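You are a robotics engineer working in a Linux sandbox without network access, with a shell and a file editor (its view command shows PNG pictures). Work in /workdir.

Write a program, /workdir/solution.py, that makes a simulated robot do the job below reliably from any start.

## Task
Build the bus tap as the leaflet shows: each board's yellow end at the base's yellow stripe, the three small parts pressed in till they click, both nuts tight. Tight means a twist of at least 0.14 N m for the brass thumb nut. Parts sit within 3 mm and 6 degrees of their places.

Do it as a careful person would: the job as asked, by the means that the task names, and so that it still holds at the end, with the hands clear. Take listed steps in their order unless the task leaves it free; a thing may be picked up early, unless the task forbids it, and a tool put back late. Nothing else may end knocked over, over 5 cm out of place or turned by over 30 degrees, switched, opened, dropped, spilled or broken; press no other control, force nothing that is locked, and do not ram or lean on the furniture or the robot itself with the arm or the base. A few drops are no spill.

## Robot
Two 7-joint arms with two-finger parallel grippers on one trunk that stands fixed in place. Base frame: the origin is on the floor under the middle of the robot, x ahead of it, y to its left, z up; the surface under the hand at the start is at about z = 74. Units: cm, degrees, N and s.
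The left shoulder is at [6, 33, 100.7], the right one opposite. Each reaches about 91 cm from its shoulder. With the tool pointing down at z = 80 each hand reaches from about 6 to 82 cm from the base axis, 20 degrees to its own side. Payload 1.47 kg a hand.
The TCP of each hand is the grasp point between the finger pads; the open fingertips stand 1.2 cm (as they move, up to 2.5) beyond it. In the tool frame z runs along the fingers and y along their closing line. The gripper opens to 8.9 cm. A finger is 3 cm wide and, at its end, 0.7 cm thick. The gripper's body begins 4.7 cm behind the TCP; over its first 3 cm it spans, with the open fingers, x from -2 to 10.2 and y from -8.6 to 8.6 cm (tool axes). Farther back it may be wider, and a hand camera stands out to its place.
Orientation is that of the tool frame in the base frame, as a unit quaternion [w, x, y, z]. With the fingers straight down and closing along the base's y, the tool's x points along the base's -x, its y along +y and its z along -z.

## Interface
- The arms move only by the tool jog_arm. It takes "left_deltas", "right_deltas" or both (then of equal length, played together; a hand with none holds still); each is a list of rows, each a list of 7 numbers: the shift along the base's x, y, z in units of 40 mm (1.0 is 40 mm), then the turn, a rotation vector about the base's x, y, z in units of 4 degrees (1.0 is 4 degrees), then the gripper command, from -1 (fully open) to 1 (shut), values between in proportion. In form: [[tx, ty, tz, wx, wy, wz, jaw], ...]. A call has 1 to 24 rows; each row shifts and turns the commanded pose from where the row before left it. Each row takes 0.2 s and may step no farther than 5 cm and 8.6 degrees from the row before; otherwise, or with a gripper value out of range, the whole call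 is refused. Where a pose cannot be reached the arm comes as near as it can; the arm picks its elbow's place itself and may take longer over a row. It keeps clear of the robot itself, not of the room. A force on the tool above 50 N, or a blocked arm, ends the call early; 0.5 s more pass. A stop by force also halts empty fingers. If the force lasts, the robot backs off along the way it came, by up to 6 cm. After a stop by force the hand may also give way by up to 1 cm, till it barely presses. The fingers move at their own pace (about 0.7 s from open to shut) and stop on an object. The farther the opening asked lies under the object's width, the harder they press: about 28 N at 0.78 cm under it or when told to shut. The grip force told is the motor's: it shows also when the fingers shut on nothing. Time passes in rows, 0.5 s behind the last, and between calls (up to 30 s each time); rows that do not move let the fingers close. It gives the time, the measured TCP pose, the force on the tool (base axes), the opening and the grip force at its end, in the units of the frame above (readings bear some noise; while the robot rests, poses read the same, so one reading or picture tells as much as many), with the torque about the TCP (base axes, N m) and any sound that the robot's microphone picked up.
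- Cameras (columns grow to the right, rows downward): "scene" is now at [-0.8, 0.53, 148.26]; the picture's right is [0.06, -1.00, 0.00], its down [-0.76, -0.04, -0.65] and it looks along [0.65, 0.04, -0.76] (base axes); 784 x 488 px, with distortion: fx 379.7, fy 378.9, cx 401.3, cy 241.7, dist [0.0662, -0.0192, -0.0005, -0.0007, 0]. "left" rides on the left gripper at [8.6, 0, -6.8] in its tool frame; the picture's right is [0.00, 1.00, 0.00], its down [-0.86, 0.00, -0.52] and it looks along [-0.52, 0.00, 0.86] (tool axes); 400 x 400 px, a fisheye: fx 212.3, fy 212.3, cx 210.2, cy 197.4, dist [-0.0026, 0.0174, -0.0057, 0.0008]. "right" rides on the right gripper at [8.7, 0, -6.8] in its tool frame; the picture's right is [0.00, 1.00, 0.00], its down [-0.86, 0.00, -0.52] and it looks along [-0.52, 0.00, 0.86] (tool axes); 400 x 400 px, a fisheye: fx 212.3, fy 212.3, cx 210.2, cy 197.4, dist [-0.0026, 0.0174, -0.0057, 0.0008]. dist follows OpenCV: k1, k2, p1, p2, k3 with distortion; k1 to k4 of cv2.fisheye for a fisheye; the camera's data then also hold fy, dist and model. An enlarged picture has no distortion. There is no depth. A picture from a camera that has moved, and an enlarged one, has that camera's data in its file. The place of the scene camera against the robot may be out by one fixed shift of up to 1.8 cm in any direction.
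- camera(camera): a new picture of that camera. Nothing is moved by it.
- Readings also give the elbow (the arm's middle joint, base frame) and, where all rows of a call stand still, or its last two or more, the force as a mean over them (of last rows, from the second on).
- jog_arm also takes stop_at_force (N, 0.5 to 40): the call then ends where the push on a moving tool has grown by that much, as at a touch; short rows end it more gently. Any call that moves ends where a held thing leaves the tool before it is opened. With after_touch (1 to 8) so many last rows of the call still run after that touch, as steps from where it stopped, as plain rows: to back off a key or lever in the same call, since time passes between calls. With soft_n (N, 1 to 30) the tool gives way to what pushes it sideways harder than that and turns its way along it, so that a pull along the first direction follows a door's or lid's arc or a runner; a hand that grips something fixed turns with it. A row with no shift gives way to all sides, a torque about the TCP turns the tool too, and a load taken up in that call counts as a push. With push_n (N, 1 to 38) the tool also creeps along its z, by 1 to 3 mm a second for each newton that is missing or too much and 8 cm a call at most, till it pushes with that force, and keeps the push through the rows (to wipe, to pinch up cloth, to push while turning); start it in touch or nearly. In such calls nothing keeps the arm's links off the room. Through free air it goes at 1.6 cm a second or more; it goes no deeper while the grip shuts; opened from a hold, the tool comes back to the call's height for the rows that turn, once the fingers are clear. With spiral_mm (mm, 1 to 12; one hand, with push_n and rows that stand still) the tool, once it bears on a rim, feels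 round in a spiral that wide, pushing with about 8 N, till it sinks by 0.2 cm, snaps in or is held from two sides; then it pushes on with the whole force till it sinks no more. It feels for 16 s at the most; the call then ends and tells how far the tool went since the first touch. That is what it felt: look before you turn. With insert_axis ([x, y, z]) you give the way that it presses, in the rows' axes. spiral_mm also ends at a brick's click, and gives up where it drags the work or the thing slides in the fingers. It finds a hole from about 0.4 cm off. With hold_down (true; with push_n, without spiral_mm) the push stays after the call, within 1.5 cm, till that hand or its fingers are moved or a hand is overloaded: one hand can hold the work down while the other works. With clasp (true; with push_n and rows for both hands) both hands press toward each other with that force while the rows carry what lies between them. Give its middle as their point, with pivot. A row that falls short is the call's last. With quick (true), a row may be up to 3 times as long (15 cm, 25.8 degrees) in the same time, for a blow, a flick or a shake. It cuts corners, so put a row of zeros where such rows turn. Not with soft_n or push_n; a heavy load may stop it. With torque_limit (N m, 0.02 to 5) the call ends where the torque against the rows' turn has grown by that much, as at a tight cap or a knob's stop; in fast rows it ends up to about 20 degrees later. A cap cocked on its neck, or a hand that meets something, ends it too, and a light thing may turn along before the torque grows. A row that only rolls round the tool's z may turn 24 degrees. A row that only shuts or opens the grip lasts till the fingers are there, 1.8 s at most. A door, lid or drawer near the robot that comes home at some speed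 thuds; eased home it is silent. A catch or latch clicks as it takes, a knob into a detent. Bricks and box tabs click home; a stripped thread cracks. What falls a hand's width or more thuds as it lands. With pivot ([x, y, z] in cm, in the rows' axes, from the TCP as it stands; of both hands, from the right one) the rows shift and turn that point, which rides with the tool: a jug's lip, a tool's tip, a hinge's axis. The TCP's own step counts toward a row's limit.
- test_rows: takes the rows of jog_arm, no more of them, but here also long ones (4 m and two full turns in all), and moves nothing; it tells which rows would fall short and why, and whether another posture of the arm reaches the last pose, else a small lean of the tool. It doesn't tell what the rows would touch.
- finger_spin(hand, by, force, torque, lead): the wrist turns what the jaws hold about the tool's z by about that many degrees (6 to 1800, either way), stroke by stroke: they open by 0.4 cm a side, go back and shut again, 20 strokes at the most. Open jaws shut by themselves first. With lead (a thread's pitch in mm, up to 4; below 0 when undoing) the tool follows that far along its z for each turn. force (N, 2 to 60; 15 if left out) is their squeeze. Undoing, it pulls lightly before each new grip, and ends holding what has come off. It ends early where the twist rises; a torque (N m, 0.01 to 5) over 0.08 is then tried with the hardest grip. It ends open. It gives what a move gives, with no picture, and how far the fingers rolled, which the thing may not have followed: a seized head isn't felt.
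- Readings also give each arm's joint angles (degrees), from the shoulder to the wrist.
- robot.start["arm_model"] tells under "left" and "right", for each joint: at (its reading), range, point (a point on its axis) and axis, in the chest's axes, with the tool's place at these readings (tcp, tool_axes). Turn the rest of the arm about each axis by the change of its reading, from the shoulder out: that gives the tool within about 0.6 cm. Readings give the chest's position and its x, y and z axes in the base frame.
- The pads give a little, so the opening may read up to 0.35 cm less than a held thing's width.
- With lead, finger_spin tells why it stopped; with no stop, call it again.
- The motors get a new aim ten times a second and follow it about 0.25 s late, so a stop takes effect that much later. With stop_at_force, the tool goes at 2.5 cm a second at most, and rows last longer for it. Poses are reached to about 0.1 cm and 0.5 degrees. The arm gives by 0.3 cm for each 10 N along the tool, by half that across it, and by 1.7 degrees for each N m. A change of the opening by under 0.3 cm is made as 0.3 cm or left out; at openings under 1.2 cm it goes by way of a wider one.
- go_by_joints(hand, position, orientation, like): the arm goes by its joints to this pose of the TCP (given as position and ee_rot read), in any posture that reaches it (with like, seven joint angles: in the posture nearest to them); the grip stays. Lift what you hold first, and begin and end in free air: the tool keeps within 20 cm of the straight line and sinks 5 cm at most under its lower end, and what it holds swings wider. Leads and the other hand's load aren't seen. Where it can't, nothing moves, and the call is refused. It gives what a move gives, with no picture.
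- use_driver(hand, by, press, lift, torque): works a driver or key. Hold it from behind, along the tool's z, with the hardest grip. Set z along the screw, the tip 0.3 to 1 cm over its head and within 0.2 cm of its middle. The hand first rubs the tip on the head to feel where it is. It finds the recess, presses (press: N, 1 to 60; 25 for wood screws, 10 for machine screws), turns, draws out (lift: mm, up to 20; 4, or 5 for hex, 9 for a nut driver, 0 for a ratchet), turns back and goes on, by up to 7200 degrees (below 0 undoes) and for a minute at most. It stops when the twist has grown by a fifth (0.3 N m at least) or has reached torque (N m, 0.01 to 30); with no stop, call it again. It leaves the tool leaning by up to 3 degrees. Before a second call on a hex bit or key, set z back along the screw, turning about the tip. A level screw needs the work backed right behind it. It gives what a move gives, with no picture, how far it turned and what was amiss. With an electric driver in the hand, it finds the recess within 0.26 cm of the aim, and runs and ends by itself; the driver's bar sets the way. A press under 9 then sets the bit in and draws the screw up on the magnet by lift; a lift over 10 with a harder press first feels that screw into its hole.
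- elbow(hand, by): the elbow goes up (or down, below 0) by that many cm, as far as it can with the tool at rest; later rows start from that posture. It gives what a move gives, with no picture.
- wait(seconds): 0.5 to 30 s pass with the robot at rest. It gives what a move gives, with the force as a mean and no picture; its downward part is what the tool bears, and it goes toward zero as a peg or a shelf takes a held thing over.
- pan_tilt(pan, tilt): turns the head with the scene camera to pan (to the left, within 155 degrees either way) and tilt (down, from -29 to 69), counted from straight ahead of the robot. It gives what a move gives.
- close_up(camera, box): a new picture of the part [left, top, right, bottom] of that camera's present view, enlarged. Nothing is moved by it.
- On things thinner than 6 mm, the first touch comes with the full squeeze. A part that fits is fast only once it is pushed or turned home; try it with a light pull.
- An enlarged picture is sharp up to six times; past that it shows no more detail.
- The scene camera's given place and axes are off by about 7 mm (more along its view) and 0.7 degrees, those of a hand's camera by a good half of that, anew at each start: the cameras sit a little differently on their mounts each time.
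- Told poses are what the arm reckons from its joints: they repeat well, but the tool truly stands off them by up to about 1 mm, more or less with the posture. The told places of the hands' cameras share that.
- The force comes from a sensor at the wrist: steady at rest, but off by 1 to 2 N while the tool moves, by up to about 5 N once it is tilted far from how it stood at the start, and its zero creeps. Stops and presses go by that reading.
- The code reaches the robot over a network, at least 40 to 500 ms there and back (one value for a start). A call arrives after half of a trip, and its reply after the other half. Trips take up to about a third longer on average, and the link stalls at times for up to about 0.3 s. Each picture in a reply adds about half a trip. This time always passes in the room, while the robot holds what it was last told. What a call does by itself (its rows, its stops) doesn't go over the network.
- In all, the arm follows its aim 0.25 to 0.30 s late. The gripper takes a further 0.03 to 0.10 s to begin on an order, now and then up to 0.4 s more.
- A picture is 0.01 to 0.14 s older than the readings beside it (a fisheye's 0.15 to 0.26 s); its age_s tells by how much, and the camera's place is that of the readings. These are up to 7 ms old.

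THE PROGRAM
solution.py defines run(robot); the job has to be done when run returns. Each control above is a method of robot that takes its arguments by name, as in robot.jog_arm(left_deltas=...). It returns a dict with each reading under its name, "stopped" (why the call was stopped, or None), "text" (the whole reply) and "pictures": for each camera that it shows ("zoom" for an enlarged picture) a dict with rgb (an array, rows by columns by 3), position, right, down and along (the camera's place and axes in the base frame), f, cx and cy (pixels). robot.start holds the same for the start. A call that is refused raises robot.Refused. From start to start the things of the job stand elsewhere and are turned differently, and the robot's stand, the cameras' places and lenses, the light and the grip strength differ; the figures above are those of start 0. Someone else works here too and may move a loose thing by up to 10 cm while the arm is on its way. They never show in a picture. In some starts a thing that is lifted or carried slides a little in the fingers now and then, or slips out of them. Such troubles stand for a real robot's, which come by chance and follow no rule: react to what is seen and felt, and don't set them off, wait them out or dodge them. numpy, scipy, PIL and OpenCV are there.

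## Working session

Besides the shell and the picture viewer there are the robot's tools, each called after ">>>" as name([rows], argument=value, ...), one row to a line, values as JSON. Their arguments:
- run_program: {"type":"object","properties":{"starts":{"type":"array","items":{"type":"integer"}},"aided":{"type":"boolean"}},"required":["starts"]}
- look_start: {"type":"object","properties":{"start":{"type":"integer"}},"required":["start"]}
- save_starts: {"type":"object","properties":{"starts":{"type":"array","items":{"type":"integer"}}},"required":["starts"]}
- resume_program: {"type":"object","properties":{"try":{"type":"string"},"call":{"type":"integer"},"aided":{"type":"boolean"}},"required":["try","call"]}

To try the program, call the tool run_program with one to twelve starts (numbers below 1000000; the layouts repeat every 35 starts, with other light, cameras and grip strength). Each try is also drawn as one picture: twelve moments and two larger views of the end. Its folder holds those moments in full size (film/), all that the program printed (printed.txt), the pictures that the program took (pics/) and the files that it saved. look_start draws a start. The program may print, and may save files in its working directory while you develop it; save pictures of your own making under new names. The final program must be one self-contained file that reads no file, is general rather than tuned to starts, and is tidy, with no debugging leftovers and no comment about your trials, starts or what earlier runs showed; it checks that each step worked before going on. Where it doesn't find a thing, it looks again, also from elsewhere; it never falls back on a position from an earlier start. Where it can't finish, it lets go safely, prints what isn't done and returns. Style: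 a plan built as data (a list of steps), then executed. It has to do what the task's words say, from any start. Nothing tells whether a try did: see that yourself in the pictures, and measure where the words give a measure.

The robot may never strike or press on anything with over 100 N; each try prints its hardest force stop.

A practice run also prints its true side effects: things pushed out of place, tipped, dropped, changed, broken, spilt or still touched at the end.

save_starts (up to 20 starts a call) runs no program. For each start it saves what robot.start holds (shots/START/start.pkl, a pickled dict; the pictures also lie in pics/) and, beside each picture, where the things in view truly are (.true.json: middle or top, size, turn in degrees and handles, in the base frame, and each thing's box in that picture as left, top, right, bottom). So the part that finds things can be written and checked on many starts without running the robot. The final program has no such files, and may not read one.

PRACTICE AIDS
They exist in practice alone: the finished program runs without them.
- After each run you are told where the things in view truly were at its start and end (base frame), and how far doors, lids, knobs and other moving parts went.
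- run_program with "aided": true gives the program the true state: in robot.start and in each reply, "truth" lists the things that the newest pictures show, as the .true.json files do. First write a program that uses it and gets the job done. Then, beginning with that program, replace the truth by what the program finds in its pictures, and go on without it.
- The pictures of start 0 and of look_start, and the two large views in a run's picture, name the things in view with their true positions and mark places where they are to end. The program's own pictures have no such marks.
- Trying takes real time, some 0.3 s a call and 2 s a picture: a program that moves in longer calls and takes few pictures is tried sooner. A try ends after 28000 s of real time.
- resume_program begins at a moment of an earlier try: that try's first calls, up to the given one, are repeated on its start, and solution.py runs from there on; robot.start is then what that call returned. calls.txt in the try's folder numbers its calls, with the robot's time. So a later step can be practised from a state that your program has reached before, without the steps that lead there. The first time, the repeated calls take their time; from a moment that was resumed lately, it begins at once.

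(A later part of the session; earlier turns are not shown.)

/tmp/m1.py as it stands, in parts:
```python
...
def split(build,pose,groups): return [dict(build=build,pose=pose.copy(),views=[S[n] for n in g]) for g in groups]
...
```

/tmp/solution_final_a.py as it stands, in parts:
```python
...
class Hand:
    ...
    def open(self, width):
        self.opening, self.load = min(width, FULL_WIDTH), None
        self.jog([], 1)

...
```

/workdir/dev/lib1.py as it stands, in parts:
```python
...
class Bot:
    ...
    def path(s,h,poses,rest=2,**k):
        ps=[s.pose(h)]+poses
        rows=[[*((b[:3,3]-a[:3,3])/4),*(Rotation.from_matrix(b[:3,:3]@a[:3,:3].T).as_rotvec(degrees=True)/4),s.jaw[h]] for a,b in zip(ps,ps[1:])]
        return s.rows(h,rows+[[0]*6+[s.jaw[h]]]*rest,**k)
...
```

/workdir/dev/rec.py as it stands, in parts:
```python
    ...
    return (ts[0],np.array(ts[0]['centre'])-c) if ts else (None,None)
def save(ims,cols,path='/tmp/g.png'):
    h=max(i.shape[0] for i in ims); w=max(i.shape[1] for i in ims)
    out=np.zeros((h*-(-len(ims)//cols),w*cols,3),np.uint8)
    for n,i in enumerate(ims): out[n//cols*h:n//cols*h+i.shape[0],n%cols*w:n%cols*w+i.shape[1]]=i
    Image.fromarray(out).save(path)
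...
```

>>> run_program(starts=[420,423,426,429,432,435,438,441,444,447,450,453])

```text
start 420: the program ran to its end; ended at 1697 s after 1109 calls; force stops 0; side effects: none; picture: runs/043_start420/film.png
truly, at the start (base frame, cm): bus tap base middle [53.5, 8.9, 78.1], turned 165.0 degrees; black interface board middle [65.6, 34.3, 76.1], turned 6.0 degrees; green driver board middle [64.7, 43.0, 76.1], turned 6.0 degrees; brown perfboard middle [72.7, 22.6, 75.7], turned 79.0 degrees; white spacer bar middle [67.7, -10.0, 75.4], turned -73.0 degrees; white spacer bar middle [71.6, -23.7, 75.4], turned -70.0 degrees; white spacer bar middle [50.9, -24.1, 75.2], turned -59.0 degrees; white spacer bar middle [80.4, -24.6, 75.4], turned -102.0 degrees; blue transceiver module middle [79.4, -12.3, 75.6], turned 32.0 degrees; red isolator module middle [63.3, -4.4, 75.2], turned -152.0 degrees; purple resistor plug middle [71.1, 4.8, 74.8], turned -114.0 degrees; brass thumb nut middle [65.0, 0.9, 74.9], turned -98.0 degrees; brass thumb nut middle [69.8, 10.2, 74.9], turned -164.0 degrees; teal battery cell middle [63.3, -28.5, 78.1], turned -90.0 degrees; teal battery cell middle [61.3, -33.3, 78.1], turned -90.0 degrees; teal battery cell middle [67.3, -28.5, 78.1], turned -90.0 degrees
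truly, at the end (base frame, cm): bus tap base middle [53.3, 8.9, 78.1], turned 165.0 degrees; black interface board middle [53.5, 8.8, 76.2], turned 165.0 degrees; green driver board middle [53.5, 8.9, 78.8], turned 166.0 degrees; brown perfboard middle [72.7, 22.6, 75.7], turned 79.0 degrees; white spacer bar middle [67.7, -10.0, 75.4], turned -73.0 degrees; white spacer bar middle [71.6, -23.7, 75.4], turned -70.0 degrees; white spacer bar middle [49.1, 9.9, 77.0], turned -15.0 degrees; white spacer bar middle [57.4, 7.8, 77.1], turned -15.0 degrees; blue transceiver module middle [54.9, 8.5, 77.0], turned 165.0 degrees; red isolator module middle [51.6, 9.3, 76.9], turned 165.0 degrees; purple resistor plug middle [48.3, 13.8, 75.7], turned 10.0 degrees; brass thumb nut middle [65.0, 0.9, 74.9], turned -98.0 degrees; brass thumb nut middle [69.8, 10.2, 74.9], turned -164.0 degrees; teal battery cell middle [61.3, -33.3, 78.1], turned -90.0 degrees; new gear middle [62.2, 57.1, 74.8], turned -90.0 degrees; teal battery cell middle [65.3, -33.3, 78.1], turned -90.0 degrees
Trouble: the purple plug slipped out of the fingers.
Trouble: no purple plug was found where a hand can take it.
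Trouble: no purple plug was found where a hand can take it.
Trouble: no purple plug was found where a hand can take it.
Trouble: no purple plug was found where a hand can take it.
Trouble: no purple plug was found where a hand can take it.
Trouble: no purple plug was found where a hand can take it.
Trouble: no purple plug was found where a hand can take it.
Trouble: no purple plug was found where a hand can take it.
Trouble: no purple plug was found where a hand can take it.
Not done: plug in (purple plug), stack (spacer), stack (spacer), stack (brown board), stack (nut), stack (nut), tighten (nut), tighten (nut).

start 423: the program ran to its end; ended at 1680 s after 767 calls; force stops 0; side effects: none; picture: runs/043_start423/film.png
truly, at the start (base frame, cm): bus tap base middle [59.3, 5.8, 78.2], turned 40.0 degrees; black interface board middle [66.7, 31.0, 76.1], turned -27.0 degrees; green driver board middle [70.7, 38.8, 76.1], turned -27.0 degrees; brown perfboard middle [59.6, 24.6, 76.3], turned 142.0 degrees; white spacer bar middle [73.5, -21.0, 75.3], turned 77.0 degrees; white spacer bar middle [66.2, -7.4, 75.4], turned -161.0 degrees; white spacer bar middle [47.3, -10.6, 75.2], turned -139.0 degrees; white spacer bar middle [84.3, -19.2, 75.4], turned -158.0 degrees; blue transceiver module middle [71.3, 11.8, 75.2], turned -48.0 degrees; red isolator module middle [61.8, -14.2, 75.2], turned -174.0 degrees; purple resistor plug middle [43.3, -0.5, 74.6], turned -59.0 degrees; brass thumb nut middle [76.0, 9.2, 74.9], turned 14.0 degrees; brass thumb nut middle [71.7, 5.2, 74.9], turned -37.0 degrees; teal battery cell middle [63.3, -28.5, 78.1], turned -90.0 degrees; teal battery cell middle [61.3, -33.3, 78.1], turned -90.0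 degrees; teal battery cell middle [67.3, -28.5, 78.1], turned -90.0 degrees
truly, at the end (base frame, cm): bus tap base middle [59.1, 5.8, 78.2], turned 39.0 degrees; black interface board middle [58.8, 5.6, 76.3], turned 40.0 degrees; green driver board middle [58.8, 5.6, 78.8], turned 40.0 degrees; brown perfboard middle [58.9, 5.6, 81.6], turned 39.0 degrees; white spacer bar middle [55.8, 3.1, 77.2], turned 40.0 degrees; white spacer bar middle [55.8, 3.1, 79.7], turned -140.0 degrees; white spacer bar middle [62.4, 8.6, 77.2], turned -140.0 degrees; white spacer bar middle [62.4, 8.5, 79.7], turned -141.0 degrees; blue transceiver module middle [57.7, 4.7, 77.1], turned 40.0 degrees; red isolator module middle [60.3, 6.9, 77.1], turned 40.0 degrees; purple resistor plug middle [60.1, 6.7, 79.6], turned 40.0 degrees; brass thumb nut middle [61.1, 10.0, 81.8], turned -30.0 degrees; brass thumb nut middle [57.0, 1.5, 81.8], turned -18.0 degrees; teal battery cell middle [61.3, -33.3, 78.1], turned -90.0 degrees; new gear middle [62.2, 57.1, 74.8], turned -90.0 degrees; teal battery cell middle [65.3, -33.3, 78.1], turned -90.0 degrees
The bus tap is built.

start 426: the program ran to its end; ended at 1427 s after 639 calls; force stops 0; side effects: none; picture: runs/043_start426/film.png
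truly, at the start (base frame, cm): bus tap base middle [50.4, 8.5, 78.1], turned 172.0 degrees; black interface board middle [61.6, 28.9, 76.1], turned -32.0 degrees; green driver board middle [66.3, 36.4, 76.1], turned -32.0 degrees; brown perfboard middle [66.8, 10.3, 76.1], turned 112.0 degrees; white spacer bar middle [52.9, -11.9, 75.4], turned 92.0 degrees; white spacer bar middle [71.0, -15.9, 75.4], turned 103.0 degrees; white spacer bar middle [43.5, -13.4, 75.2], turned -6.0 degrees; white spacer bar middle [58.6, -5.9, 75.4], turned -16.0 degrees; blue transceiver module middle [71.8, -23.5, 75.2], turned 91.0 degrees; red isolator module middle [37.4, -16.1, 75.0], turned 159.0 degrees; purple resistor plug middle [38.7, -3.4, 74.6], turned -161.0 degrees; brass thumb nut middle [50.9, -1.9, 74.9], turned 137.0 degrees; teal battery cell middle [53.3, -33.5, 78.1], turned -90.0 degrees; teal battery cell middle [51.3, -38.3, 78.1], turned -90.0 degrees; teal battery cell middle [57.3, -33.5, 78.1], turned -90.0 degrees; teal battery cell middle [55.3, -38.3, 78.1], turned -90.0 degrees
truly, at the end (base frame, cm): bus tap base middle [50.1, 8.9, 78.1], turned 171.0 degrees; black interface board middle [50.4, 8.9, 76.2], turned 171.0 degrees; green driver board middle [50.4, 8.8, 78.7], turned 171.0 degrees; brown perfboard middle [50.3, 8.8, 81.5], turned 170.0 degrees; white spacer bar middle [54.3, 8.2, 77.1], turned -9.0 degrees; white spacer bar middle [45.8, 9.6, 79.5], turned 171.0 degrees; white spacer bar middle [45.9, 9.6, 77.0], turned -9.0 degrees; white spacer bar middle [54.3, 8.2, 79.7], turned -9.0 degrees; blue transceiver module middle [51.8, 8.7, 77.0], turned 171.0 degrees; red isolator module middle [48.4, 9.2, 76.9], turned 171.0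 degrees; purple resistor plug middle [48.7, 9.1, 79.5], turned 170.0 degrees; brass thumb nut middle [54.6, 10.1, 81.7], turned 148.0 degrees; brass thumb nut middle [45.5, 7.6, 81.6], turned 78.0 degrees; teal battery cell middle [51.3, -38.3, 78.1], turned -90.0 degrees; new gear middle [52.2, 52.1, 74.8], turned -90.0 degrees; teal battery cell middle [55.3, -38.3, 78.1], turned -90.0 degrees
The bus tap is built.

start 429: the program ran to its end; ended at 1435 s after 707 calls; force stops 0; side effects: none; picture: runs/043_start429/film.png
truly, at the start (base frame, cm): bus tap base middle [55.7, 11.0, 78.2], turned -92.0 degrees; black interface board middle [58.9, 33.6, 76.1], turned 12.0 degrees; green driver board middle [57.1, 42.2, 76.1], turned 12.0 degrees; brown perfboard middle [60.8, 25.0, 76.3], turned 12.0 degrees; white spacer bar middle [44.9, 10.9, 75.3], turned 79.0 degrees; white spacer bar middle [56.2, -7.7, 75.4], turned -160.0 degrees; white spacer bar middle [49.5, -4.7, 75.4], turned -81.0 degrees; white spacer bar middle [65.5, -22.9, 75.4], turned 91.0 degrees; blue transceiver module middle [48.7, -23.6, 75.2], turned -69.0 degrees; red isolator module middle [70.3, -18.1, 75.2], turned -157.0 degrees; purple resistor plug middle [37.7, 12.1, 74.6], turned -161.0 degrees; brass thumb nut middle [67.8, 17.6, 74.9], turned 21.0 degrees; brass thumb nut middle [50.6, 0.0, 74.9], turned 172.0 degrees; teal battery cell middle [53.3, -28.5, 78.1], turned -90.0 degrees; teal battery cell middle [51.3, -33.3, 78.1], turned -90.0 degrees; teal battery cell middle [57.3, -28.5, 78.1], turned -90.0 degrees
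truly, at the end (base frame, cm): bus tap base middle [55.2, 10.9, 78.2], turned -94.0 degrees; black interface board middle [55.2, 11.1, 76.3], turned -94.0 degrees; green driver board middle [55.3, 11.1, 78.8], turned -94.0 degrees; brown perfboard middle [55.2, 11.2, 81.6], turned -94.0 degrees; white spacer bar middle [54.9, 6.6, 77.2], turned 86.0 degrees; white spacer bar middle [54.9, 6.6, 79.7], turned 86.0 degrees; white spacer bar middle [55.6, 15.1, 79.7], turned -94.0 degrees; white spacer bar middle [55.5, 15.1, 77.2], turned 86.0 degrees; blue transceiver module middle [55.3, 12.5, 77.1], turned -94.0 degrees; red isolator module middle [55.1, 9.2, 77.1], turned -94.0 degrees; purple resistor plug middle [55.1, 9.4, 79.6], turned 87.0 degrees; brass thumb nut middle [53.5, 15.3, 81.8], turned -169.0 degrees; brass thumb nut middle [56.9, 6.5, 81.8], turned -161.0 degrees; teal battery cell middle [51.3, -33.3, 78.1], turned -90.0 degrees; new gear middle [52.2, 57.1, 74.8], turned -90.0 degrees; teal battery cell middle [55.3, -33.3, 78.1], turned -90.0 degrees
Trouble: the spacer does not go into its place.
Trouble: the right hand finds no way to where it should go.
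The bus tap is built.

start 432: the program ran to its end; ended at 1664 s after 764 calls; force stops 0; side effects: none; picture: runs/043_start432/film.png
truly, at the start (base frame, cm): bus tap base middle [54.8, -0.1, 78.2], turned -90.0 degrees; black interface board middle [53.6, 23.3, 76.1], turned 7.0 degrees; green driver board middle [52.5, 32.0, 76.1], turned 7.0 degrees; brown perfboard middle [54.7, 14.6, 76.3], turned 7.0 degrees; white spacer bar middle [57.3, -12.1, 75.4], turned -170.0 degrees; white spacer bar middle [49.0, -25.9, 75.4], turned -173.0 degrees; white spacer bar middle [53.2, -19.4, 75.4], turned -114.0 degrees; white spacer bar middle [42.4, 0.6, 75.2], turned -174.0 degrees; blue transceiver module middle [62.9, 7.3, 75.2], turned -168.0 degrees; red isolator module middle [52.3, -11.7, 75.2], turned -99.0 degrees; purple resistor plug middle [71.1, -11.9, 74.8], turned -180.0 degrees; brass thumb nut middle [68.4, -1.5, 74.9], turned 3.0 degrees; brass thumb nut middle [71.9, 3.8, 74.9], turned -64.0 degrees; teal battery cell middle [53.3, -38.5, 78.1], turned -90.0 degrees; teal battery cell middle [57.3, -38.5, 78.1], turned -90.0 degrees; module stand middle [64.8, -17.6, 74.8], turned -90.0 degrees
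truly, at the end (base frame, cm): bus tap base middle [54.4, -0.2, 78.2], turned -92.0 degrees; black interface board middle [54.4, 0.0, 76.3], turned -92.0 degrees; green driver board middle [54.3, 0.0, 78.8], turned -92.0 degrees; brown perfboard middle [54.3, 0.1, 81.6], turned -91.0 degrees; white spacer bar middle [54.5, 4.0, 79.7], turned -92.0 degrees; white spacer bar middle [54.2, -4.5, 79.7], turned -92.0 degrees; white spacer bar middle [54.5, 4.0, 77.2], turned -92.0 degrees; white spacer bar middle [54.2, -4.5, 77.2], turned -91.0 degrees; blue transceiver module middle [54.4, 1.4, 77.1], turned -92.0 degrees; red isolator module middle [54.3, -2.0, 77.1], turned -92.0 degrees; brass thumb nut middle [56.2, -4.6, 81.8], turned 86.0 degrees; brass thumb nut middle [52.5, 4.1, 81.8], turned -16.0 degrees; teal battery cell middle [51.3, -43.3, 78.1], turned -90.0 degrees; red knurled nut middle [58.2, 62.1, 85.9], turned -90.0 degrees; teal battery cell middle [53.3, -38.5, 78.1], turned -90.0 degrees; teal battery cell middle [55.3, -43.3, 78.1], turned -90.0 degrees
Trouble: the black board slipped out of the fingers.
Trouble: the purple plug slipped out of the fingers.
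The bus tap is built.

start 435: the program ran to its end; ended at 1398 s after 689 calls; force stops 0; side effects: none; picture: runs/043_start435/film.png
truly, at the start (base frame, cm): bus tap base middle [64.2, 0.2, 78.2], turned -86.0 degrees; black interface board middle [72.6, 23.6, 76.1], turned 25.0 degrees; green driver board middle [68.9, 31.6, 76.1], turned 25.0 degrees; brown perfboard middle [72.7, -16.3, 75.8], turned 109.0 degrees; white spacer bar middle [64.9, -14.9, 75.4], turned 170.0 degrees; white spacer bar middle [52.5, -4.3, 75.2], turned -80.0 degrees; white spacer bar middle [47.5, -30.6, 75.2], turned 48.0 degrees; white spacer bar middle [63.0, -23.3, 75.4], turned -121.0 degrees; blue transceiver module middle [45.6, -2.2, 75.0], turned 91.0 degrees; red isolator module middle [57.4, -26.1, 75.2], turned 109.0 degrees; purple resistor plug middle [51.2, 0.2, 74.6], turned 64.0 degrees; brass thumb nut middle [78.7, 3.7, 74.9], turned -66.0 degrees; brass thumb nut middle [77.2, -6.4, 74.9], turned -104.0 degrees; teal battery cell middle [61.3, -43.3, 78.1], turned -90.0 degrees; teal battery cell middle [63.3, -38.5, 78.1], turned -90.0 degrees; teal battery cell middle [65.3, -43.3, 78.1], turned -90.0 degrees
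truly, at the end (base frame, cm): bus tap base middle [63.8, 0.2, 78.2], turned -89.0 degrees; black interface board middle [63.8, 0.4, 76.3], turned -89.0 degrees; green driver board middle [63.8, 0.5, 78.8], turned -90.0 degrees; brown perfboard middle [63.8, 0.5, 81.6], turned -89.0 degrees; white spacer bar middle [63.8, -4.1, 79.7], turned -90.0 degrees; white spacer bar middle [63.8, 4.5, 79.7], turned 91.0 degrees; white spacer bar middle [63.8, -4.1, 77.2], turned -90.0 degrees; white spacer bar middle [63.8, 4.5, 77.2], turned -89.0 degrees; blue transceiver module middle [63.8, 1.8, 77.1], turned -89.0 degrees; red isolator module middle [63.8, -1.5, 77.1], turned -89.0 degrees; purple resistor plug middle [63.8, -1.2, 79.6], turned 90.0 degrees; brass thumb nut middle [61.8, 4.5, 81.8], turned 72.0 degrees; brass thumb nut middle [65.9, -4.1, 81.8], turned -55.0 degrees; teal battery cell middle [61.3, -43.3, 78.1], turned -90.0 degrees; teal battery cell middle [63.3, -38.5, 78.1], turned -90.0 degrees; new gear middle [62.2, 47.1, 74.8], turned -90.0 degrees
The bus tap is built.

start 438: the program ran to its end; ended at 1487 s after 663 calls; force stops 0; side effects: none; picture: runs/043_start438/film.png
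truly, at the start (base frame, cm): bus tap base middle [53.4, -3.5, 78.2], turned 92.0 degrees; black interface board middle [54.3, 18.3, 76.1], turned -5.0 degrees; green driver board middle [55.1, 27.0, 76.1], turned -5.0 degrees; brown perfboard middle [66.1, 5.4, 75.7], turned -95.0 degrees; white spacer bar middle [36.0, -19.2, 75.2], turned -106.0 degrees; white spacer bar middle [66.8, -34.5, 75.4], turned -49.0 degrees; white spacer bar middle [49.8, -27.5, 75.4], turned -108.0 degrees; white spacer bar middle [57.8, -33.7, 75.4], turned -135.0 degrees; blue transceiver module middle [58.2, -24.9, 75.2], turned -47.0 degrees; red isolator module middle [52.5, -22.4, 75.2], turned 173.0 degrees; purple resistor plug middle [43.5, 0.9, 74.6], turned 178.0 degrees; brass thumb nut middle [69.3, 1.9, 74.9], turned 64.0 degrees; brass thumb nut middle [55.4, -16.1, 74.9], turned -120.0 degrees; board rest middle [54.6, 18.2, 74.9], turned -95.0 degrees; teal battery cell middle [53.3, -43.5, 78.1], turned -90.0 degrees; teal battery cell middle [57.3, -43.5, 78.1], turned -90.0 degrees
truly, at the end (base frame, cm): bus tap base middle [52.8, -3.3, 78.2], turned 90.0 degrees; black interface board middle [52.7, -3.6, 76.3], turned 90.0 degrees; green driver board middle [52.8, -3.6, 78.8], turned 90.0 degrees; brown perfboard middle [52.8, -3.5, 81.6], turned 90.0 degrees; white spacer bar middle [52.8, -7.5, 77.2], turned 89.0 degrees; white spacer bar middle [52.9, 1.0, 79.7], turned -91.0 degrees; white spacer bar middle [52.8, 1.0, 77.2], turned -91.0 degrees; white spacer bar middle [52.8, -7.5, 79.7], turned 90.0 degrees; blue transceiver module middle [52.7, -5.0, 77.1], turned 90.0 degrees; red isolator module middle [52.7, -1.6, 77.1], turned 90.0 degrees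; purple resistor plug middle [52.8, -1.9, 79.6], turned -90.0 degrees; brass thumb nut middle [54.8, -7.6, 81.8], turned 50.0 degrees; brass thumb nut middle [50.8, 1.0, 81.8], turned 135.0 degrees; teal battery cell middle [51.3, -48.3, 78.1], turned -90.0 degrees; red knurled nut middle [58.2, 57.1, 85.9], turned -90.0 degrees; stripped gear middle [55.1, 57.1, 81.2], turned -90.0 degrees
Trouble: the right hand finds no way to where it should go.
Trouble: the right hand finds no way to where it should go.
The bus tap is built.

start 441: the program ran to its end; ended at 1592 s after 761 calls; force stops 0; side effects: none; picture: runs/043_start441/film.png
truly, at the start (base frame, cm): bus tap base middle [55.6, -4.0, 78.1], turned -88.0 degrees; black interface board middle [62.5, 23.1, 76.1], turned -3.0 degrees; green driver board middle [63.0, 31.9, 76.1], turned -3.0 degrees; brown perfboard middle [65.1, 11.4, 76.3], turned 89.0 degrees; white spacer bar middle [89.0, -22.5, 75.4], turned 159.0 degrees; white spacer bar middle [67.9, -16.0, 75.4], turned 3.0 degrees; white spacer bar middle [69.6, 2.3, 75.4], turned 95.0 degrees; white spacer bar middle [64.6, -22.9, 75.4], turned 27.0 degrees; blue transceiver module middle [56.3, -15.4, 75.2], turned 83.0 degrees; red isolator module middle [72.6, 15.4, 75.2], turned -88.0 degrees; purple resistor plug middle [67.6, -5.9, 74.8], turned -81.0 degrees; brass thumb nut middle [73.7, 9.2, 74.9], turned 115.0 degrees; brass thumb nut middle [75.2, -1.5, 74.9], turned -56.0 degrees; board rest middle [62.8, 23.1, 74.9], turned -93.0 degrees; new gear middle [62.2, 47.1, 74.8], turned -90.0 degrees
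truly, at the end (base frame, cm): bus tap base middle [54.9, -3.9, 78.1], turned -92.0 degrees; black interface board middle [54.9, -3.5, 76.2], turned -92.0 degrees; green driver board middle [54.8, -3.6, 78.7], turned -92.0 degrees; brown perfboard middle [54.8, -3.6, 81.5], turned -92.0 degrees; white spacer bar middle [54.7, -8.1, 77.1], turned 88.0 degrees; white spacer bar middle [54.7, -8.2, 79.6], turned 88.0 degrees; white spacer bar middle [55.0, 0.4, 77.1], turned -92.0 degrees; white spacer bar middle [54.9, 0.4, 79.6], turned 88.0 degrees; blue transceiver module middle [54.9, -2.1, 77.0], turned -92.0 degrees; red isolator module middle [54.8, -5.5, 77.0], turned -92.0 degrees; purple resistor plug middle [54.7, -5.3, 79.5], turned 89.0 degrees; brass thumb nut middle [52.9, 0.5, 81.6], turned -98.0 degrees; brass thumb nut middle [56.7, -8.2, 81.7], turned 14.0 degrees; teal battery cell middle [61.3, -43.3, 78.1], turned -90.0 degrees; teal battery cell middle [63.3, -38.5, 78.1], turned -90.0 degrees; new gear middle [62.2, 47.1, 74.8], turned -90.0 degrees
Trouble: the fingers did not get hold of the spacer.
The bus tap is built.

start 444: the program ran to its end; ended at 1652 s after 831 calls; force stops 0; side effects: none; picture: runs/043_start444/film.png
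truly, at the start (base frame, cm): bus tap base middle [50.5, -7.3, 78.2], turned -89.0 degrees; black interface board middle [57.6, 18.5, 76.1], turned 1.0 degrees; green driver board middle [57.4, 27.3, 76.1], turned 1.0 degrees; brown perfboard middle [51.7, 6.0, 75.8], turned -5.0 degrees; white spacer bar middle [63.5, 1.2, 75.4], turned 70.0 degrees; white spacer bar middle [38.7, -32.2, 75.2], turned 52.0 degrees; white spacer bar middle [53.1, -33.2, 75.4], turned -39.0 degrees; white spacer bar middle [58.9, -13.6, 75.4], turned -44.0 degrees; blue transceiver module middle [58.5, -38.2, 75.2], turned 71.0 degrees; red isolator module middle [77.8, -23.0, 75.2], turned -157.0 degrees; purple resistor plug middle [39.6, -19.3, 74.6], turned -67.0 degrees; brass thumb nut middle [68.2, -9.2, 74.9], turned 107.0 degrees; brass thumb nut middle [63.3, -5.2, 74.9], turned 37.0 degrees; teal battery cell middle [53.3, -43.5, 78.1], turned -90.0 degrees; teal battery cell middle [57.3, -43.5, 78.1], turned -90.0 degrees; teal battery cell middle [51.3, -48.3, 78.1], turned -90.0 degrees
truly, at the end (base frame, cm): bus tap base middle [50.2, -7.6, 78.2], turned -91.0 degrees; black interface board middle [50.1, -7.3, 76.3], turned -91.0 degrees; green driver board middle [50.1, -7.2, 78.8], turned -91.0 degrees; brown perfboard middle [50.2, -7.3, 81.6], turned -90.0 degrees; white spacer bar middle [50.2, -3.3, 77.2], turned 89.0 degrees; white spacer bar middle [50.2, -3.3, 79.7], turned 89.0 degrees; white spacer bar middle [50.1, -11.8, 79.7], turned -91.0 degrees; white spacer bar middle [50.1, -11.9, 77.2], turned -91.0 degrees; blue transceiver module middle [50.1, -5.9, 77.1], turned -91.0 degrees; purple resistor plug middle [50.1, -8.9, 79.6], turned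 -91.0 degrees; brass thumb nut middle [52.1, -11.9, 81.8], turned -103.0 degrees; brass thumb nut middle [48.2, -3.2, 81.8], turned 110.0 degrees; teal battery cell middle [51.3, -48.3, 78.1], turned -90.0 degrees; red knurled nut middle [58.2, 57.1, 85.9], turned -90.0 degrees; stripped gear middle [55.1, 57.1, 81.2], turned -90.0 degrees; brass axle sleeve middle [58.2, 57.1, 84.4], turned -90.0 degrees
Trouble: the purple plug slipped out of the fingers.
Trouble: the purple plug slipped out of the fingers.
Trouble: the spacer slipped out of the fingers.
The bus tap is built.

start 447: the program ran to its end; ended at 1735 s after 964 calls; force stops 0; side effects: none; picture: runs/043_start447/film.png
truly, at the start (base frame, cm): bus tap base middle [51.2, 6.7, 78.2], turned -170.0 degrees; black interface board middle [55.1, 31.7, 76.1], turned -6.0 degrees; green driver board middle [56.0, 40.5, 76.1], turned -6.0 degrees; brown perfboard middle [55.6, 24.1, 76.3], turned 178.0 degrees; white spacer bar middle [38.4, -0.6, 75.2], turned 81.0 degrees; white spacer bar middle [70.1, -21.7, 75.4], turned 72.0 degrees; white spacer bar middle [79.6, -14.0, 75.4], turned 75.0 degrees; white spacer bar middle [43.7, -11.2, 75.2], turned -156.0 degrees; blue transceiver module middle [58.3, -12.7, 75.2], turned -169.0 degrees; red isolator module middle [64.7, 28.3, 75.2], turned 122.0 degrees; purple resistor plug middle [51.8, 16.1, 74.8], turned 5.0 degrees; brass thumb nut middle [63.7, 5.8, 74.9], turned 157.0 degrees; brass thumb nut middle [62.3, 13.5, 74.9], turned 138.0 degrees; teal battery cell middle [53.3, -28.5, 78.1], turned -90.0 degrees; board rest middle [55.4, 31.7, 74.9], turned -96.0 degrees; teal battery cell middle [57.3, -28.5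, 78.1], turned -90.0 degrees
truly, at the end (base frame, cm): bus tap base middle [51.1, 6.7, 78.2], turned -170.0 degrees; black interface board middle [51.3, 6.8, 76.3], turned -170.0 degrees; green driver board middle [51.3, 6.8, 78.8], turned -170.0 degrees; brown perfboard middle [55.6, 24.2, 76.3], turned 177.0 degrees; white spacer bar middle [46.8, 6.0, 77.2], turned 10.0 degrees; white spacer bar middle [55.3, 7.4, 77.2], turned 10.0 degrees; white spacer bar middle [79.6, -14.0, 75.4], turned 75.0 degrees; white spacer bar middle [43.7, -11.2, 75.2], turned -156.0 degrees; blue transceiver module middle [52.7, 7.1, 77.1], turned -170.0 degrees; red isolator module middle [49.4, 6.5, 77.1], turned -170.0 degrees; purple resistor plug middle [51.4, 41.1, 75.2], turned 131.0 degrees; brass thumb nut middle [63.7, 5.8, 74.9], turned 157.0 degrees; brass thumb nut middle [62.3, 13.5, 74.9], turned 138.0 degrees; teal battery cell middle [51.3, -33.3, 78.1], turned -90.0 degrees; new gear middle [52.2, 57.1, 74.8], turned -90.0 degrees; teal battery cell middle [55.3, -33.3, 78.1], turned -90.0 degrees
Trouble: the purple plug slipped out of the fingers.
Trouble: the fingers did not get hold of the purple plug.
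Trouble: the fingers did not get hold of the purple plug.
Trouble: the fingers did not get hold of the purple plug.
Trouble: the fingers did not get hold of the purple plug.
Trouble: the fingers did not get hold of the purple plug.
Trouble: the fingers did not get hold of the purple plug.
Trouble: the fingers did not get hold of the purple plug.
Trouble: the fingers did not get hold of the purple plug.
Trouble: the fingers did not get hold of the purple plug.
Not done: plug in (purple plug), stack (spacer), stack (spacer), stack (brown board), stack (nut), stack (nut), tighten (nut), tighten (nut).

start 450: the program ran to its end; ended at 1664 s after 641 calls; force stops 0; side effects: none; picture: runs/043_start450/film.png
truly, at the start (base frame, cm): bus tap base middle [54.0, 15.5, 78.2], turned 50.0 degrees; black interface board middle [60.6, 39.0, 76.1], turned 3.0 degrees; green driver board middle [60.2, 47.8, 76.1], turned 3.0 degrees; brown perfboard middle [68.5, 25.1, 75.7], turned -105.0 degrees; white spacer bar middle [69.9, 11.6, 75.4], turned 97.0 degrees; white spacer bar middle [58.3, -8.6, 75.4], turned -20.0 degrees; white spacer bar middle [58.5, 1.4, 75.4], turned -128.0 degrees; white spacer bar middle [52.5, -0.9, 75.4], turned -15.0 degrees; blue transceiver module middle [69.8, -8.6, 75.6], turned -119.0 degrees; red isolator module middle [78.9, -10.5, 75.2], turned -120.0 degrees; purple resistor plug middle [65.5, -18.2, 74.8], turned -61.0 degrees; brass thumb nut middle [70.4, 15.5, 74.9], turned 160.0 degrees; teal battery cell middle [58.3, -23.5, 78.1], turned -90.0 degrees; teal battery cell middle [56.3, -28.3, 78.1], turned -90.0 degrees; teal battery cell middle [62.3, -23.5, 78.1], turned -90.0 degrees; teal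 battery cell middle [60.3, -28.3, 78.1], turned -90.0 degrees
truly, at the end (base frame, cm): bus tap base middle [53.7, 15.6, 78.2], turned 48.0 degrees; black interface board middle [53.5, 15.4, 76.3], turned 48.0 degrees; green driver board middle [53.5, 15.4, 78.8], turned 48.0 degrees; brown perfboard middle [53.6, 15.4, 81.6], turned 48.0 degrees; white spacer bar middle [50.9, 12.4, 79.7], turned 48.0 degrees; white spacer bar middle [56.6, 18.7, 77.2], turned 48.0 degrees; white spacer bar middle [56.6, 18.8, 79.7], turned -132.0 degrees; white spacer bar middle [50.9, 12.3, 77.2], turned -132.0 degrees; blue transceiver module middle [52.5, 14.3, 77.1], turned 48.0 degrees; purple resistor plug middle [54.7, 16.7, 79.6], turned 48.0 degrees; brass thumb nut middle [55.1, 20.1, 81.8], turned 87.0 degrees; brass thumb nut middle [52.3, 11.0, 81.8], turned 111.0 degrees; teal battery cell middle [56.3, -28.3, 78.1], turned -90.0 degrees; battery pack base middle [61.8, -52.2, 78.3], turned -90.0 degrees; new gear middle [57.2, 62.1, 74.8], turned -90.0 degrees; board rest middle [60.9, 39.0, 74.9], turned -87.0 degrees
The bus tap is built.

start 453: the program ran to its end; ended at 1396 s after 685 calls; force stops 0; side effects: none; picture: runs/043_start453/film.png
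truly, at the start (base frame, cm): bus tap base middle [50.2, 3.5, 78.1], turned -6.0 degrees; black interface board middle [62.0, 26.9, 76.1], turned -3.0 degrees; green driver board middle [62.4, 35.7, 76.1], turned -3.0 degrees; brown perfboard middle [61.6, 18.1, 76.3], turned -3.0 degrees; white spacer bar middle [74.1, 11.1, 75.4], turned 23.0 degrees; white spacer bar middle [62.2, -1.9, 75.4], turned -51.0 degrees; white spacer bar middle [76.2, -15.4, 75.4], turned 154.0 degrees; white spacer bar middle [58.3, -20.4, 75.4], turned 164.0 degrees; blue transceiver module middle [46.4, -8.9, 75.0], turned 113.0 degrees; red isolator module middle [52.7, 13.4, 75.2], turned -90.0 degrees; purple resistor plug middle [59.9, -12.2, 74.8], turned 118.0 degrees; brass thumb nut middle [68.1, 4.3, 74.9], turned -135.0 degrees; brass thumb nut middle [76.5, -2.3, 74.9], turned 172.0 degrees; board rest middle [62.3, 26.9, 74.9], turned -93.0 degrees; teal battery cell middle [58.3, -33.5, 78.1], turned -90.0 degrees; teal battery cell middle [62.3, -33.5, 78.1], turned -90.0 degrees
truly, at the end (base frame, cm): bus tap base middle [49.5, 3.6, 78.1], turned -9.0 degrees; black interface board middle [49.2, 3.6, 76.2], turned -9.0 degrees; green driver board middle [49.1, 3.7, 78.7], turned -9.0 degrees; brown perfboard middle [49.1, 3.7, 81.5], turned -9.0 degrees; white spacer bar middle [53.7, 3.0, 79.7], turned 171.0 degrees; white spacer bar middle [53.8, 3.0, 77.1], turned -9.0 degrees; white spacer bar middle [45.2, 4.3, 79.5], turned -9.0 degrees; white spacer bar middle [45.3, 4.3, 77.0], turned 171.0 degrees; blue transceiver module middle [47.8, 3.9, 76.9], turned -9.0 degrees; red isolator module middle [51.2, 3.3, 77.0], turned -9.0 degrees; purple resistor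 plug middle [50.8, 3.4, 79.5], turned 172.0 degrees; brass thumb nut middle [54.0, 5.0, 81.7], turned 169.0 degrees; brass thumb nut middle [44.9, 2.3, 81.6], turned -29.0 degrees; teal battery cell middle [56.3, -38.3, 78.1], turned -90.0 degrees; new gear middle [57.2, 52.1, 74.8], turned -90.0 degrees; teal battery cell middle [60.3, -38.3, 78.1], turned -90.0 degrees
The bus tap is built.
```

```bash
cd /workdir; ls runs/043_start420 runs/043_start420/film; ls runs/043_start420/pics | wc -l; grep -n -i -E 'left the tool|thud|slip' runs/043_start420/calls.txt | head; head -c 600 runs/043_start420/calls.txt
```

```text
runs/043_start420:
calls.txt
film
film.png
pics
printed.txt
solution.py

runs/043_start420/film:
00_0s.png
01_46s.png
02_95s.png
03_159s.png
04_254s.png
05_401s.png
06_616s.png
07_760s.png
08_939s.png
09_1160s.png
10_1434s.png
11_1697s.png
552
1 1.2 s pan_tilt
2 1.2 s camera
3 3.3 s jog_arm
4 4.4 s go_by_joints
5 6.8 s jog_arm
6 7.9 s go_by_joints
7 8.0 s close_up
8 11.3 s test_rows
9 15.7 s jog_arm
10 15.8 s close_up
11 16.4 s test_rows
12 21.2 s jog_arm
13 21.3 s close_up
14 21.9 s test_rows
15 27.3 s jog_arm
16 29.7 s jog_arm
17 29.8 s close_up
18 30.4 s test_rows
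19 33.6 s jog_arm
20 33.7 s close_up
21 35.0 s test_rows
22 40.4 s jog_arm
23 41.2 s jog_arm
24 41.3 s test_rows
25 46.3 s jog_arm
26 46.4 s close_up
27 47.0 s test_rows
28 52.0 s jog_arm
29 52.1 s close_up
30 52.8 s test_rows
31 58.1 s jog_arm
32 60.6 s jog_arm
33 60.6
```

View /workdir/runs/043_start420/film.png

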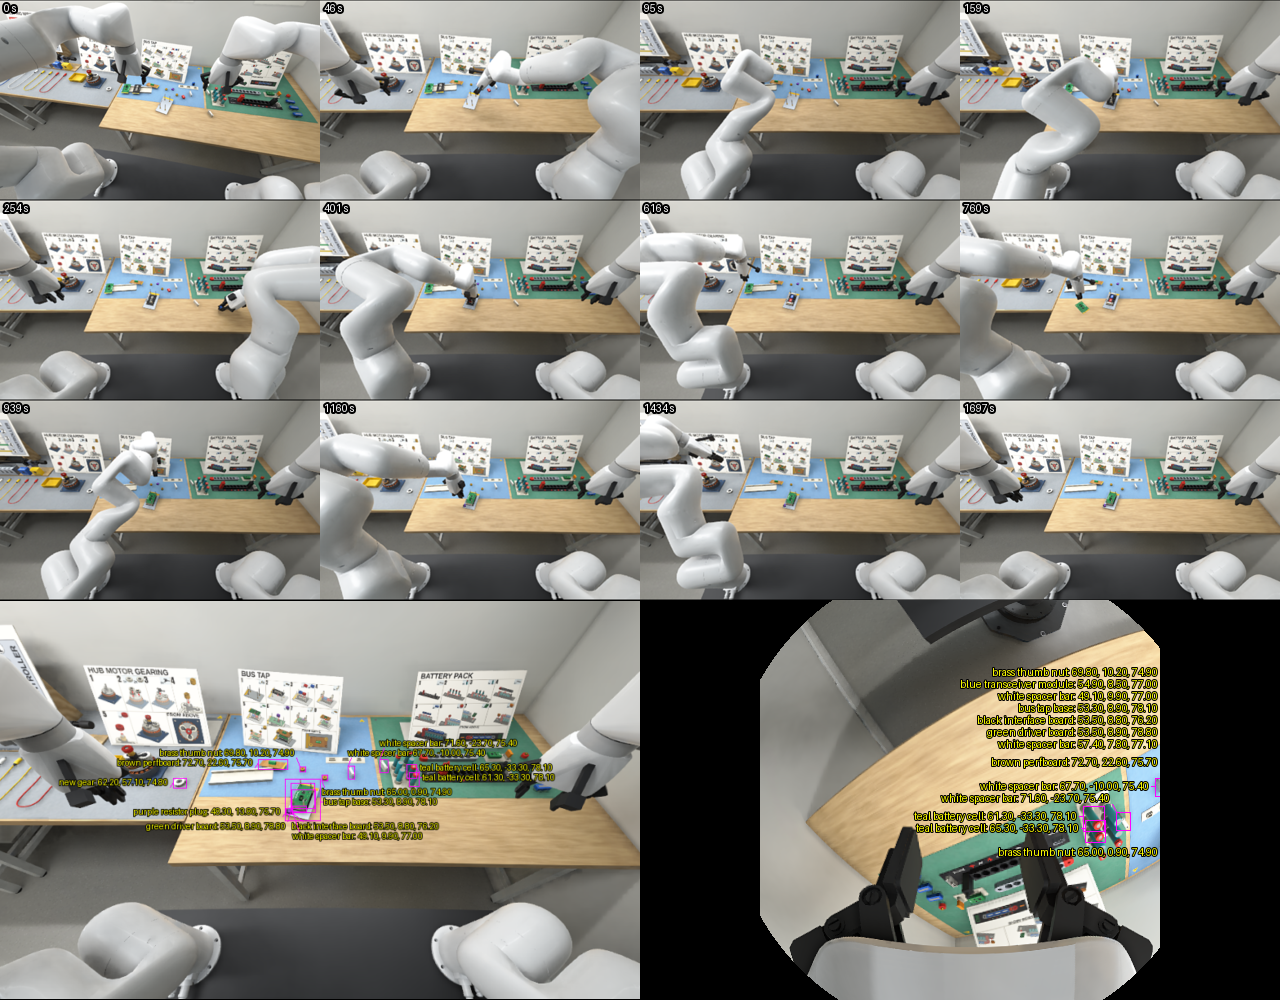

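View /workdir/runs/043_start447/film.png

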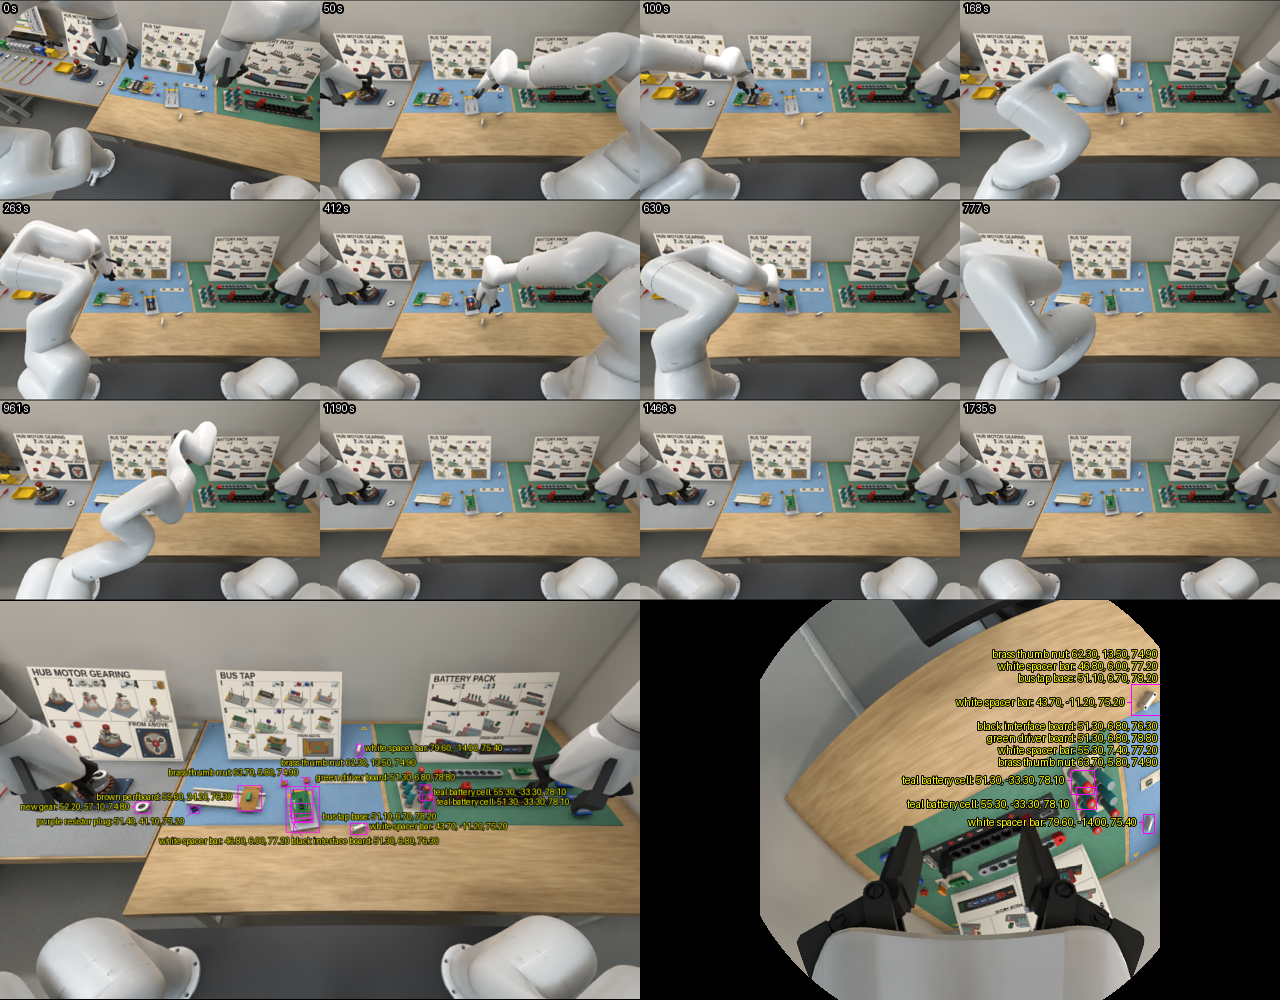

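```bash
cd /workdir; cat > /tmp/sheet.py <<'EOF'
import sys, glob, os, numpy as np, cv2
from PIL import Image
def sheet(run, lo, hi, n=20, w=300, only=None):
    fs = sorted(glob.glob(f'/workdir/runs/{run}/pics/*.png'), key=lambda f: int(os.path.basename(f).split('_')[0]))
    fs = [f for f in fs if lo <= int(os.path.basename(f).split('_')[0]) <= hi and 'zoom' in f][:n]
    tiles = []
    for f in fs:
        im = np.array(Image.open(f).convert('RGB')); s = w / max(im.shape[:2]); im = cv2.resize(im, None, fx=s, fy=s, interpolation=cv2.INTER_AREA)
        t = np.zeros((w, w, 3), np.uint8); t[:im.shape[0], :im.shape[1]] = im[:w, :w]
        cv2.putText(t, os.path.basename(f)[:-4], (3, 14), 0, 0.5, (255, 0, 0), 2); tiles.append(t)
    while len(tiles) % 5: tiles.append(np.zeros((w, w, 3), np.uint8))
    Image.fromarray(np.vstack([np.hstack(tiles[i:i+5]) for i in range(0, len(tiles), 5)])).save(sys.argv[4] if len(sys.argv) > 4 else '/tmp/g.png')
sheet(sys.argv[1], int(sys.argv[2]), int(sys.argv[3]))
EOF
ls runs/043_start420/pics | sort -n | awk 'NR%25==0' | tr '\n' ' '; echo; awk '$2>820 && $2<1000 {printf "%s:%s:%s ", $1,$2,substr($4,1,5)}' runs/043_start420/calls.txt; echo; echo; awk '$2>600 && $2<900 {printf "%s:%s:%s ", $1,$2,substr($4,1,5)}' runs/043_start447/calls.txt
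```

```text
046_zoom.json 121_zoom.png 210_zoom.json 276_zoom.png 357_zoom.json 414_zoom.png 521_zoom.json 559_zoom.png 613_zoom.json 664_zoom.png 706_zoom.json 752_zoom.png 790_zoom.json 830_zoom.png 879_zoom.json 916_zoom.png 956_zoom.json 1002_zoom.png 1045_zoom.json 1081_zoom.png 1124_zoom.json 1170_zoom.png 
488:823.0:jog_a 489:823.1:close 490:824.0:test_ 491:827.8:jog_a 492:827.8:close 493:832.7:test_ 494:836.1:jog_a 495:836.2:test_ 496:840.2:jog_a 497:840.2:close 498:841.1:test_ 499:845.1:jog_a 500:845.2:close 501:845.9:test_ 502:849.5:jog_a 503:849.5:close 504:850.9:test_ 505:853.5:jog_a 506:853.6:close 507:853.8:test_ 508:857.8:jog_a 509:857.9:close 510:858.1:test_ 511:862.1:jog_a 512:863.3:go_by 513:863.3:test_ 514:866.0:jog_a 515:866.0:close 516:868.5:test_ 517:871.2:jog_a 518:871.2:test_ 519:874.0:jog_a 520:874.1:close 521:875.1:test_ 522:877.3:jog_a 523:877.4:close 524:878.1:test_ 525:882.5:jog_a 526:882.6:close 527:884.8:jog_a 528:884.9:test_ 529:890.3:jog_a 530:893.2:jog_a 531:893.3:close 532:894.6:jog_a 533:896.6:jog_a 534:897.6:jog_a 535:899.0:jog_a 536:899.1:test_ 537:903.8:jog_a 538:903.8:close 539:906.3:jog_a 540:906.4:close 541:907.9:jog_a 542:909.1:jog_a 543:910.3:jog_a 544:912.9:jog_a 545:915.5:jog_a 546:917.1:jog_a 547:918.1:jog_a 548:919.9:jog_a 549:920.0:test_ 550:921.8:jog_a 551:921.9:close 552:922.3:close 553:922.5:test_ 554:927.5:jog_a 555:927.6:close 556:928.0:close 557:928.5:test_ 558:932.7:jog_a 559:932.8:close 560:933.5:test_ 561:939.0:jog_a 562:940.8:jog_a 563:940.9:close 564:944.6:jog_a 565:944.7:test_ 566:949.5:jog_a 567:952.6:jog_a 568:952.6:close 569:953.9:jog_a 570:956.1:jog_a 571:957.3:jog_a 572:958.5:jog_a 573:959.7:jog_a 574:960.7:jog_a 575:962.1:jog_a 576:962.2:test_ 577:965.8:jog_a 578:966.8:jog_a 579:968.6:jog_a 580:968.7:test_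 581:974.1:jog_a 582:976.3:jog_a 583:976.4:close 584:976.7:test_ 585:980.5:jog_a 586:980.6:close 587:980.9:close 588:981.1:test_ 589:984.8:jog_a 590:984.8:close 591:985.3:close 592:985.5:test_ 593:987.3:jog_a 594:987.4:close 595:991.3:test_ 596:993.1:jog_a 597:993.2:close 598:993.9:test_ 599:998.3:jog_a 600:998.4:close 

331:603.4:jog_a 332:603.6:close 333:604.6:test_ 334:609.2:jog_a 335:609.4:close 336:615.0:jog_a 337:615.2:test_ 338:618.8:jog_a 339:622.1:jog_a 340:622.3:close 341:623.9:jog_a 342:626.2:jog_a 343:627.6:jog_a 344:629.0:jog_a 345:630.3:jog_a 346:631.5:jog_a 347:633.3:jog_a 348:633.5:test_ 349:638.6:jog_a 350:639.8:jog_a 351:641.8:jog_a 352:642.1:test_ 353:647.6:jog_a 354:649.6:jog_a 355:651.3:go_by 356:651.5:close 357:652.1:test_ 358:655.9:jog_a 359:656.1:close 360:656.9:close 361:657.3:test_ 362:661.1:jog_a 363:661.4:close 364:662.1:close 365:662.5:test_ 366:664.5:jog_a 367:664.7:close 368:665.3:test_ 369:669.1:jog_a 370:669.3:close 371:670.1:test_ 372:673.0:jog_a 373:673.4:close 374:674.4:test_ 375:679.0:jog_a 376:679.3:close 377:685.0:jog_a 378:685.3:test_ 379:688.9:jog_a 380:692.2:jog_a 381:692.4:close 382:693.9:jog_a 383:695.6:jog_a 384:697.0:jog_a 385:698.0:jog_a 386:699.4:jog_a 387:699.7:test_ 388:705.3:jog_a 389:708.7:jog_a 390:715.3:go_by 391:715.5:close 392:716.1:test_ 393:719.9:jog_a 394:720.1:close 395:720.8:close 396:721.2:test_ 397:725.0:jog_a 398:725.2:close 399:725.9:close 400:726.4:test_ 401:728.4:jog_a 402:728.6:close 403:729.3:test_ 404:733.0:jog_a 405:733.3:close 406:734.0:test_ 407:737.0:jog_a 408:737.2:close 409:738.2:test_ 410:742.8:jog_a 411:743.0:close 412:750.8:jog_a 413:751.0:test_ 414:755.8:jog_a 415:759.5:jog_a 416:759.7:close 417:761.2:jog_a 418:762.8:jog_a 419:764.2:jog_a 420:765.1:jog_a 421:766.5:jog_a 422:766.8:test_ 423:772.4:jog_a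 424:776.7:jog_a 425:783.4:go_by 426:783.7:close 427:784.3:test_ 428:788.0:jog_a 429:788.3:close 430:789.0:close 431:789.5:test_ 432:793.2:jog_a 433:793.5:close 434:794.2:close 435:794.6:test_ 436:796.6:jog_a 437:796.9:close 438:797.5:test_ 439:801.4:jog_a 440:801.6:close 441:802.4:test_ 442:805.4:jog_a 443:805.6:close 444:806.5:test_ 445:811.1:jog_a 446:811.4:close 447:813.4:test_ 448:813.6:test_ 449:813.8:test_ 450:814.1:test_ 451:819.6:jog_a 452:820.8:jog_a 453:827.7:go_by 454:828.0:test_ 455:833.6:jog_a 456:836.0:jog_a 457:836.3:close 458:836.8:test_ 459:842.4:jog_a 460:844.8:jog_a 461:845.0:test_ 462:848.6:jog_a 463:848.8:close 464:849.3:test_ 465:852.9:jog_a 466:853.1:test_ 467:857.3:jog_a 468:857.6:close 469:858.1:test_ 470:862.7:jog_a 471:862.9:close 472:863.4:test_ 473:868.3:jog_a 474:868.6:test_ 475:872.4:jog_a 476:872.6:close 477:873.0:test_ 478:875.6:jog_a 479:875.8:close 480:876.3:test_ 481:879.1:jog_a 482:879.4:test_ 483:882.4:jog_a 484:882.6:close 485:883.1:test_ 486:885.7:jog_a 487:885.9:close 488:887.1:test_ 489:889.4:jog_a 490:889.7:close 491:890.7:test_ 492:895.3:jog_a 493:895.6:close 
```

```bash
cd /workdir; python3 /tmp/sheet.py 043_start447 340 440 /tmp/g.png; python3 /tmp/sheet.py 043_start420 590 650 /tmp/h.png; awk '$1>555 && $1<640 {printf "%s:%s ", $1,substr($4,1,5)}' runs/043_start420/calls.txt
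```

```text
556:close 557:test_ 558:jog_a 559:close 560:test_ 561:jog_a 562:jog_a 563:close 564:jog_a 565:test_ 566:jog_a 567:jog_a 568:close 569:jog_a 570:jog_a 571:jog_a 572:jog_a 573:jog_a 574:jog_a 575:jog_a 576:test_ 577:jog_a 578:jog_a 579:jog_a 580:test_ 581:jog_a 582:jog_a 583:close 584:test_ 585:jog_a 586:close 587:close 588:test_ 589:jog_a 590:close 591:close 592:test_ 593:jog_a 594:close 595:test_ 596:jog_a 597:close 598:test_ 599:jog_a 600:close 601:test_ 602:jog_a 603:close 604:test_ 605:jog_a 606:jog_a 607:go_by 608:close 609:test_ 610:jog_a 611:close 612:test_ 613:jog_a 614:close 615:test_ 616:jog_a 617:test_ 618:jog_a 619:close 620:test_ 621:jog_a 622:close 623:test_ 624:jog_a 625:test_ 626:jog_a 627:close 628:test_ 629:jog_a 630:close 631:test_ 632:jog_a 633:test_ 634:jog_a 635:close 636:test_ 637:jog_a 638:close 639:test_ 
```

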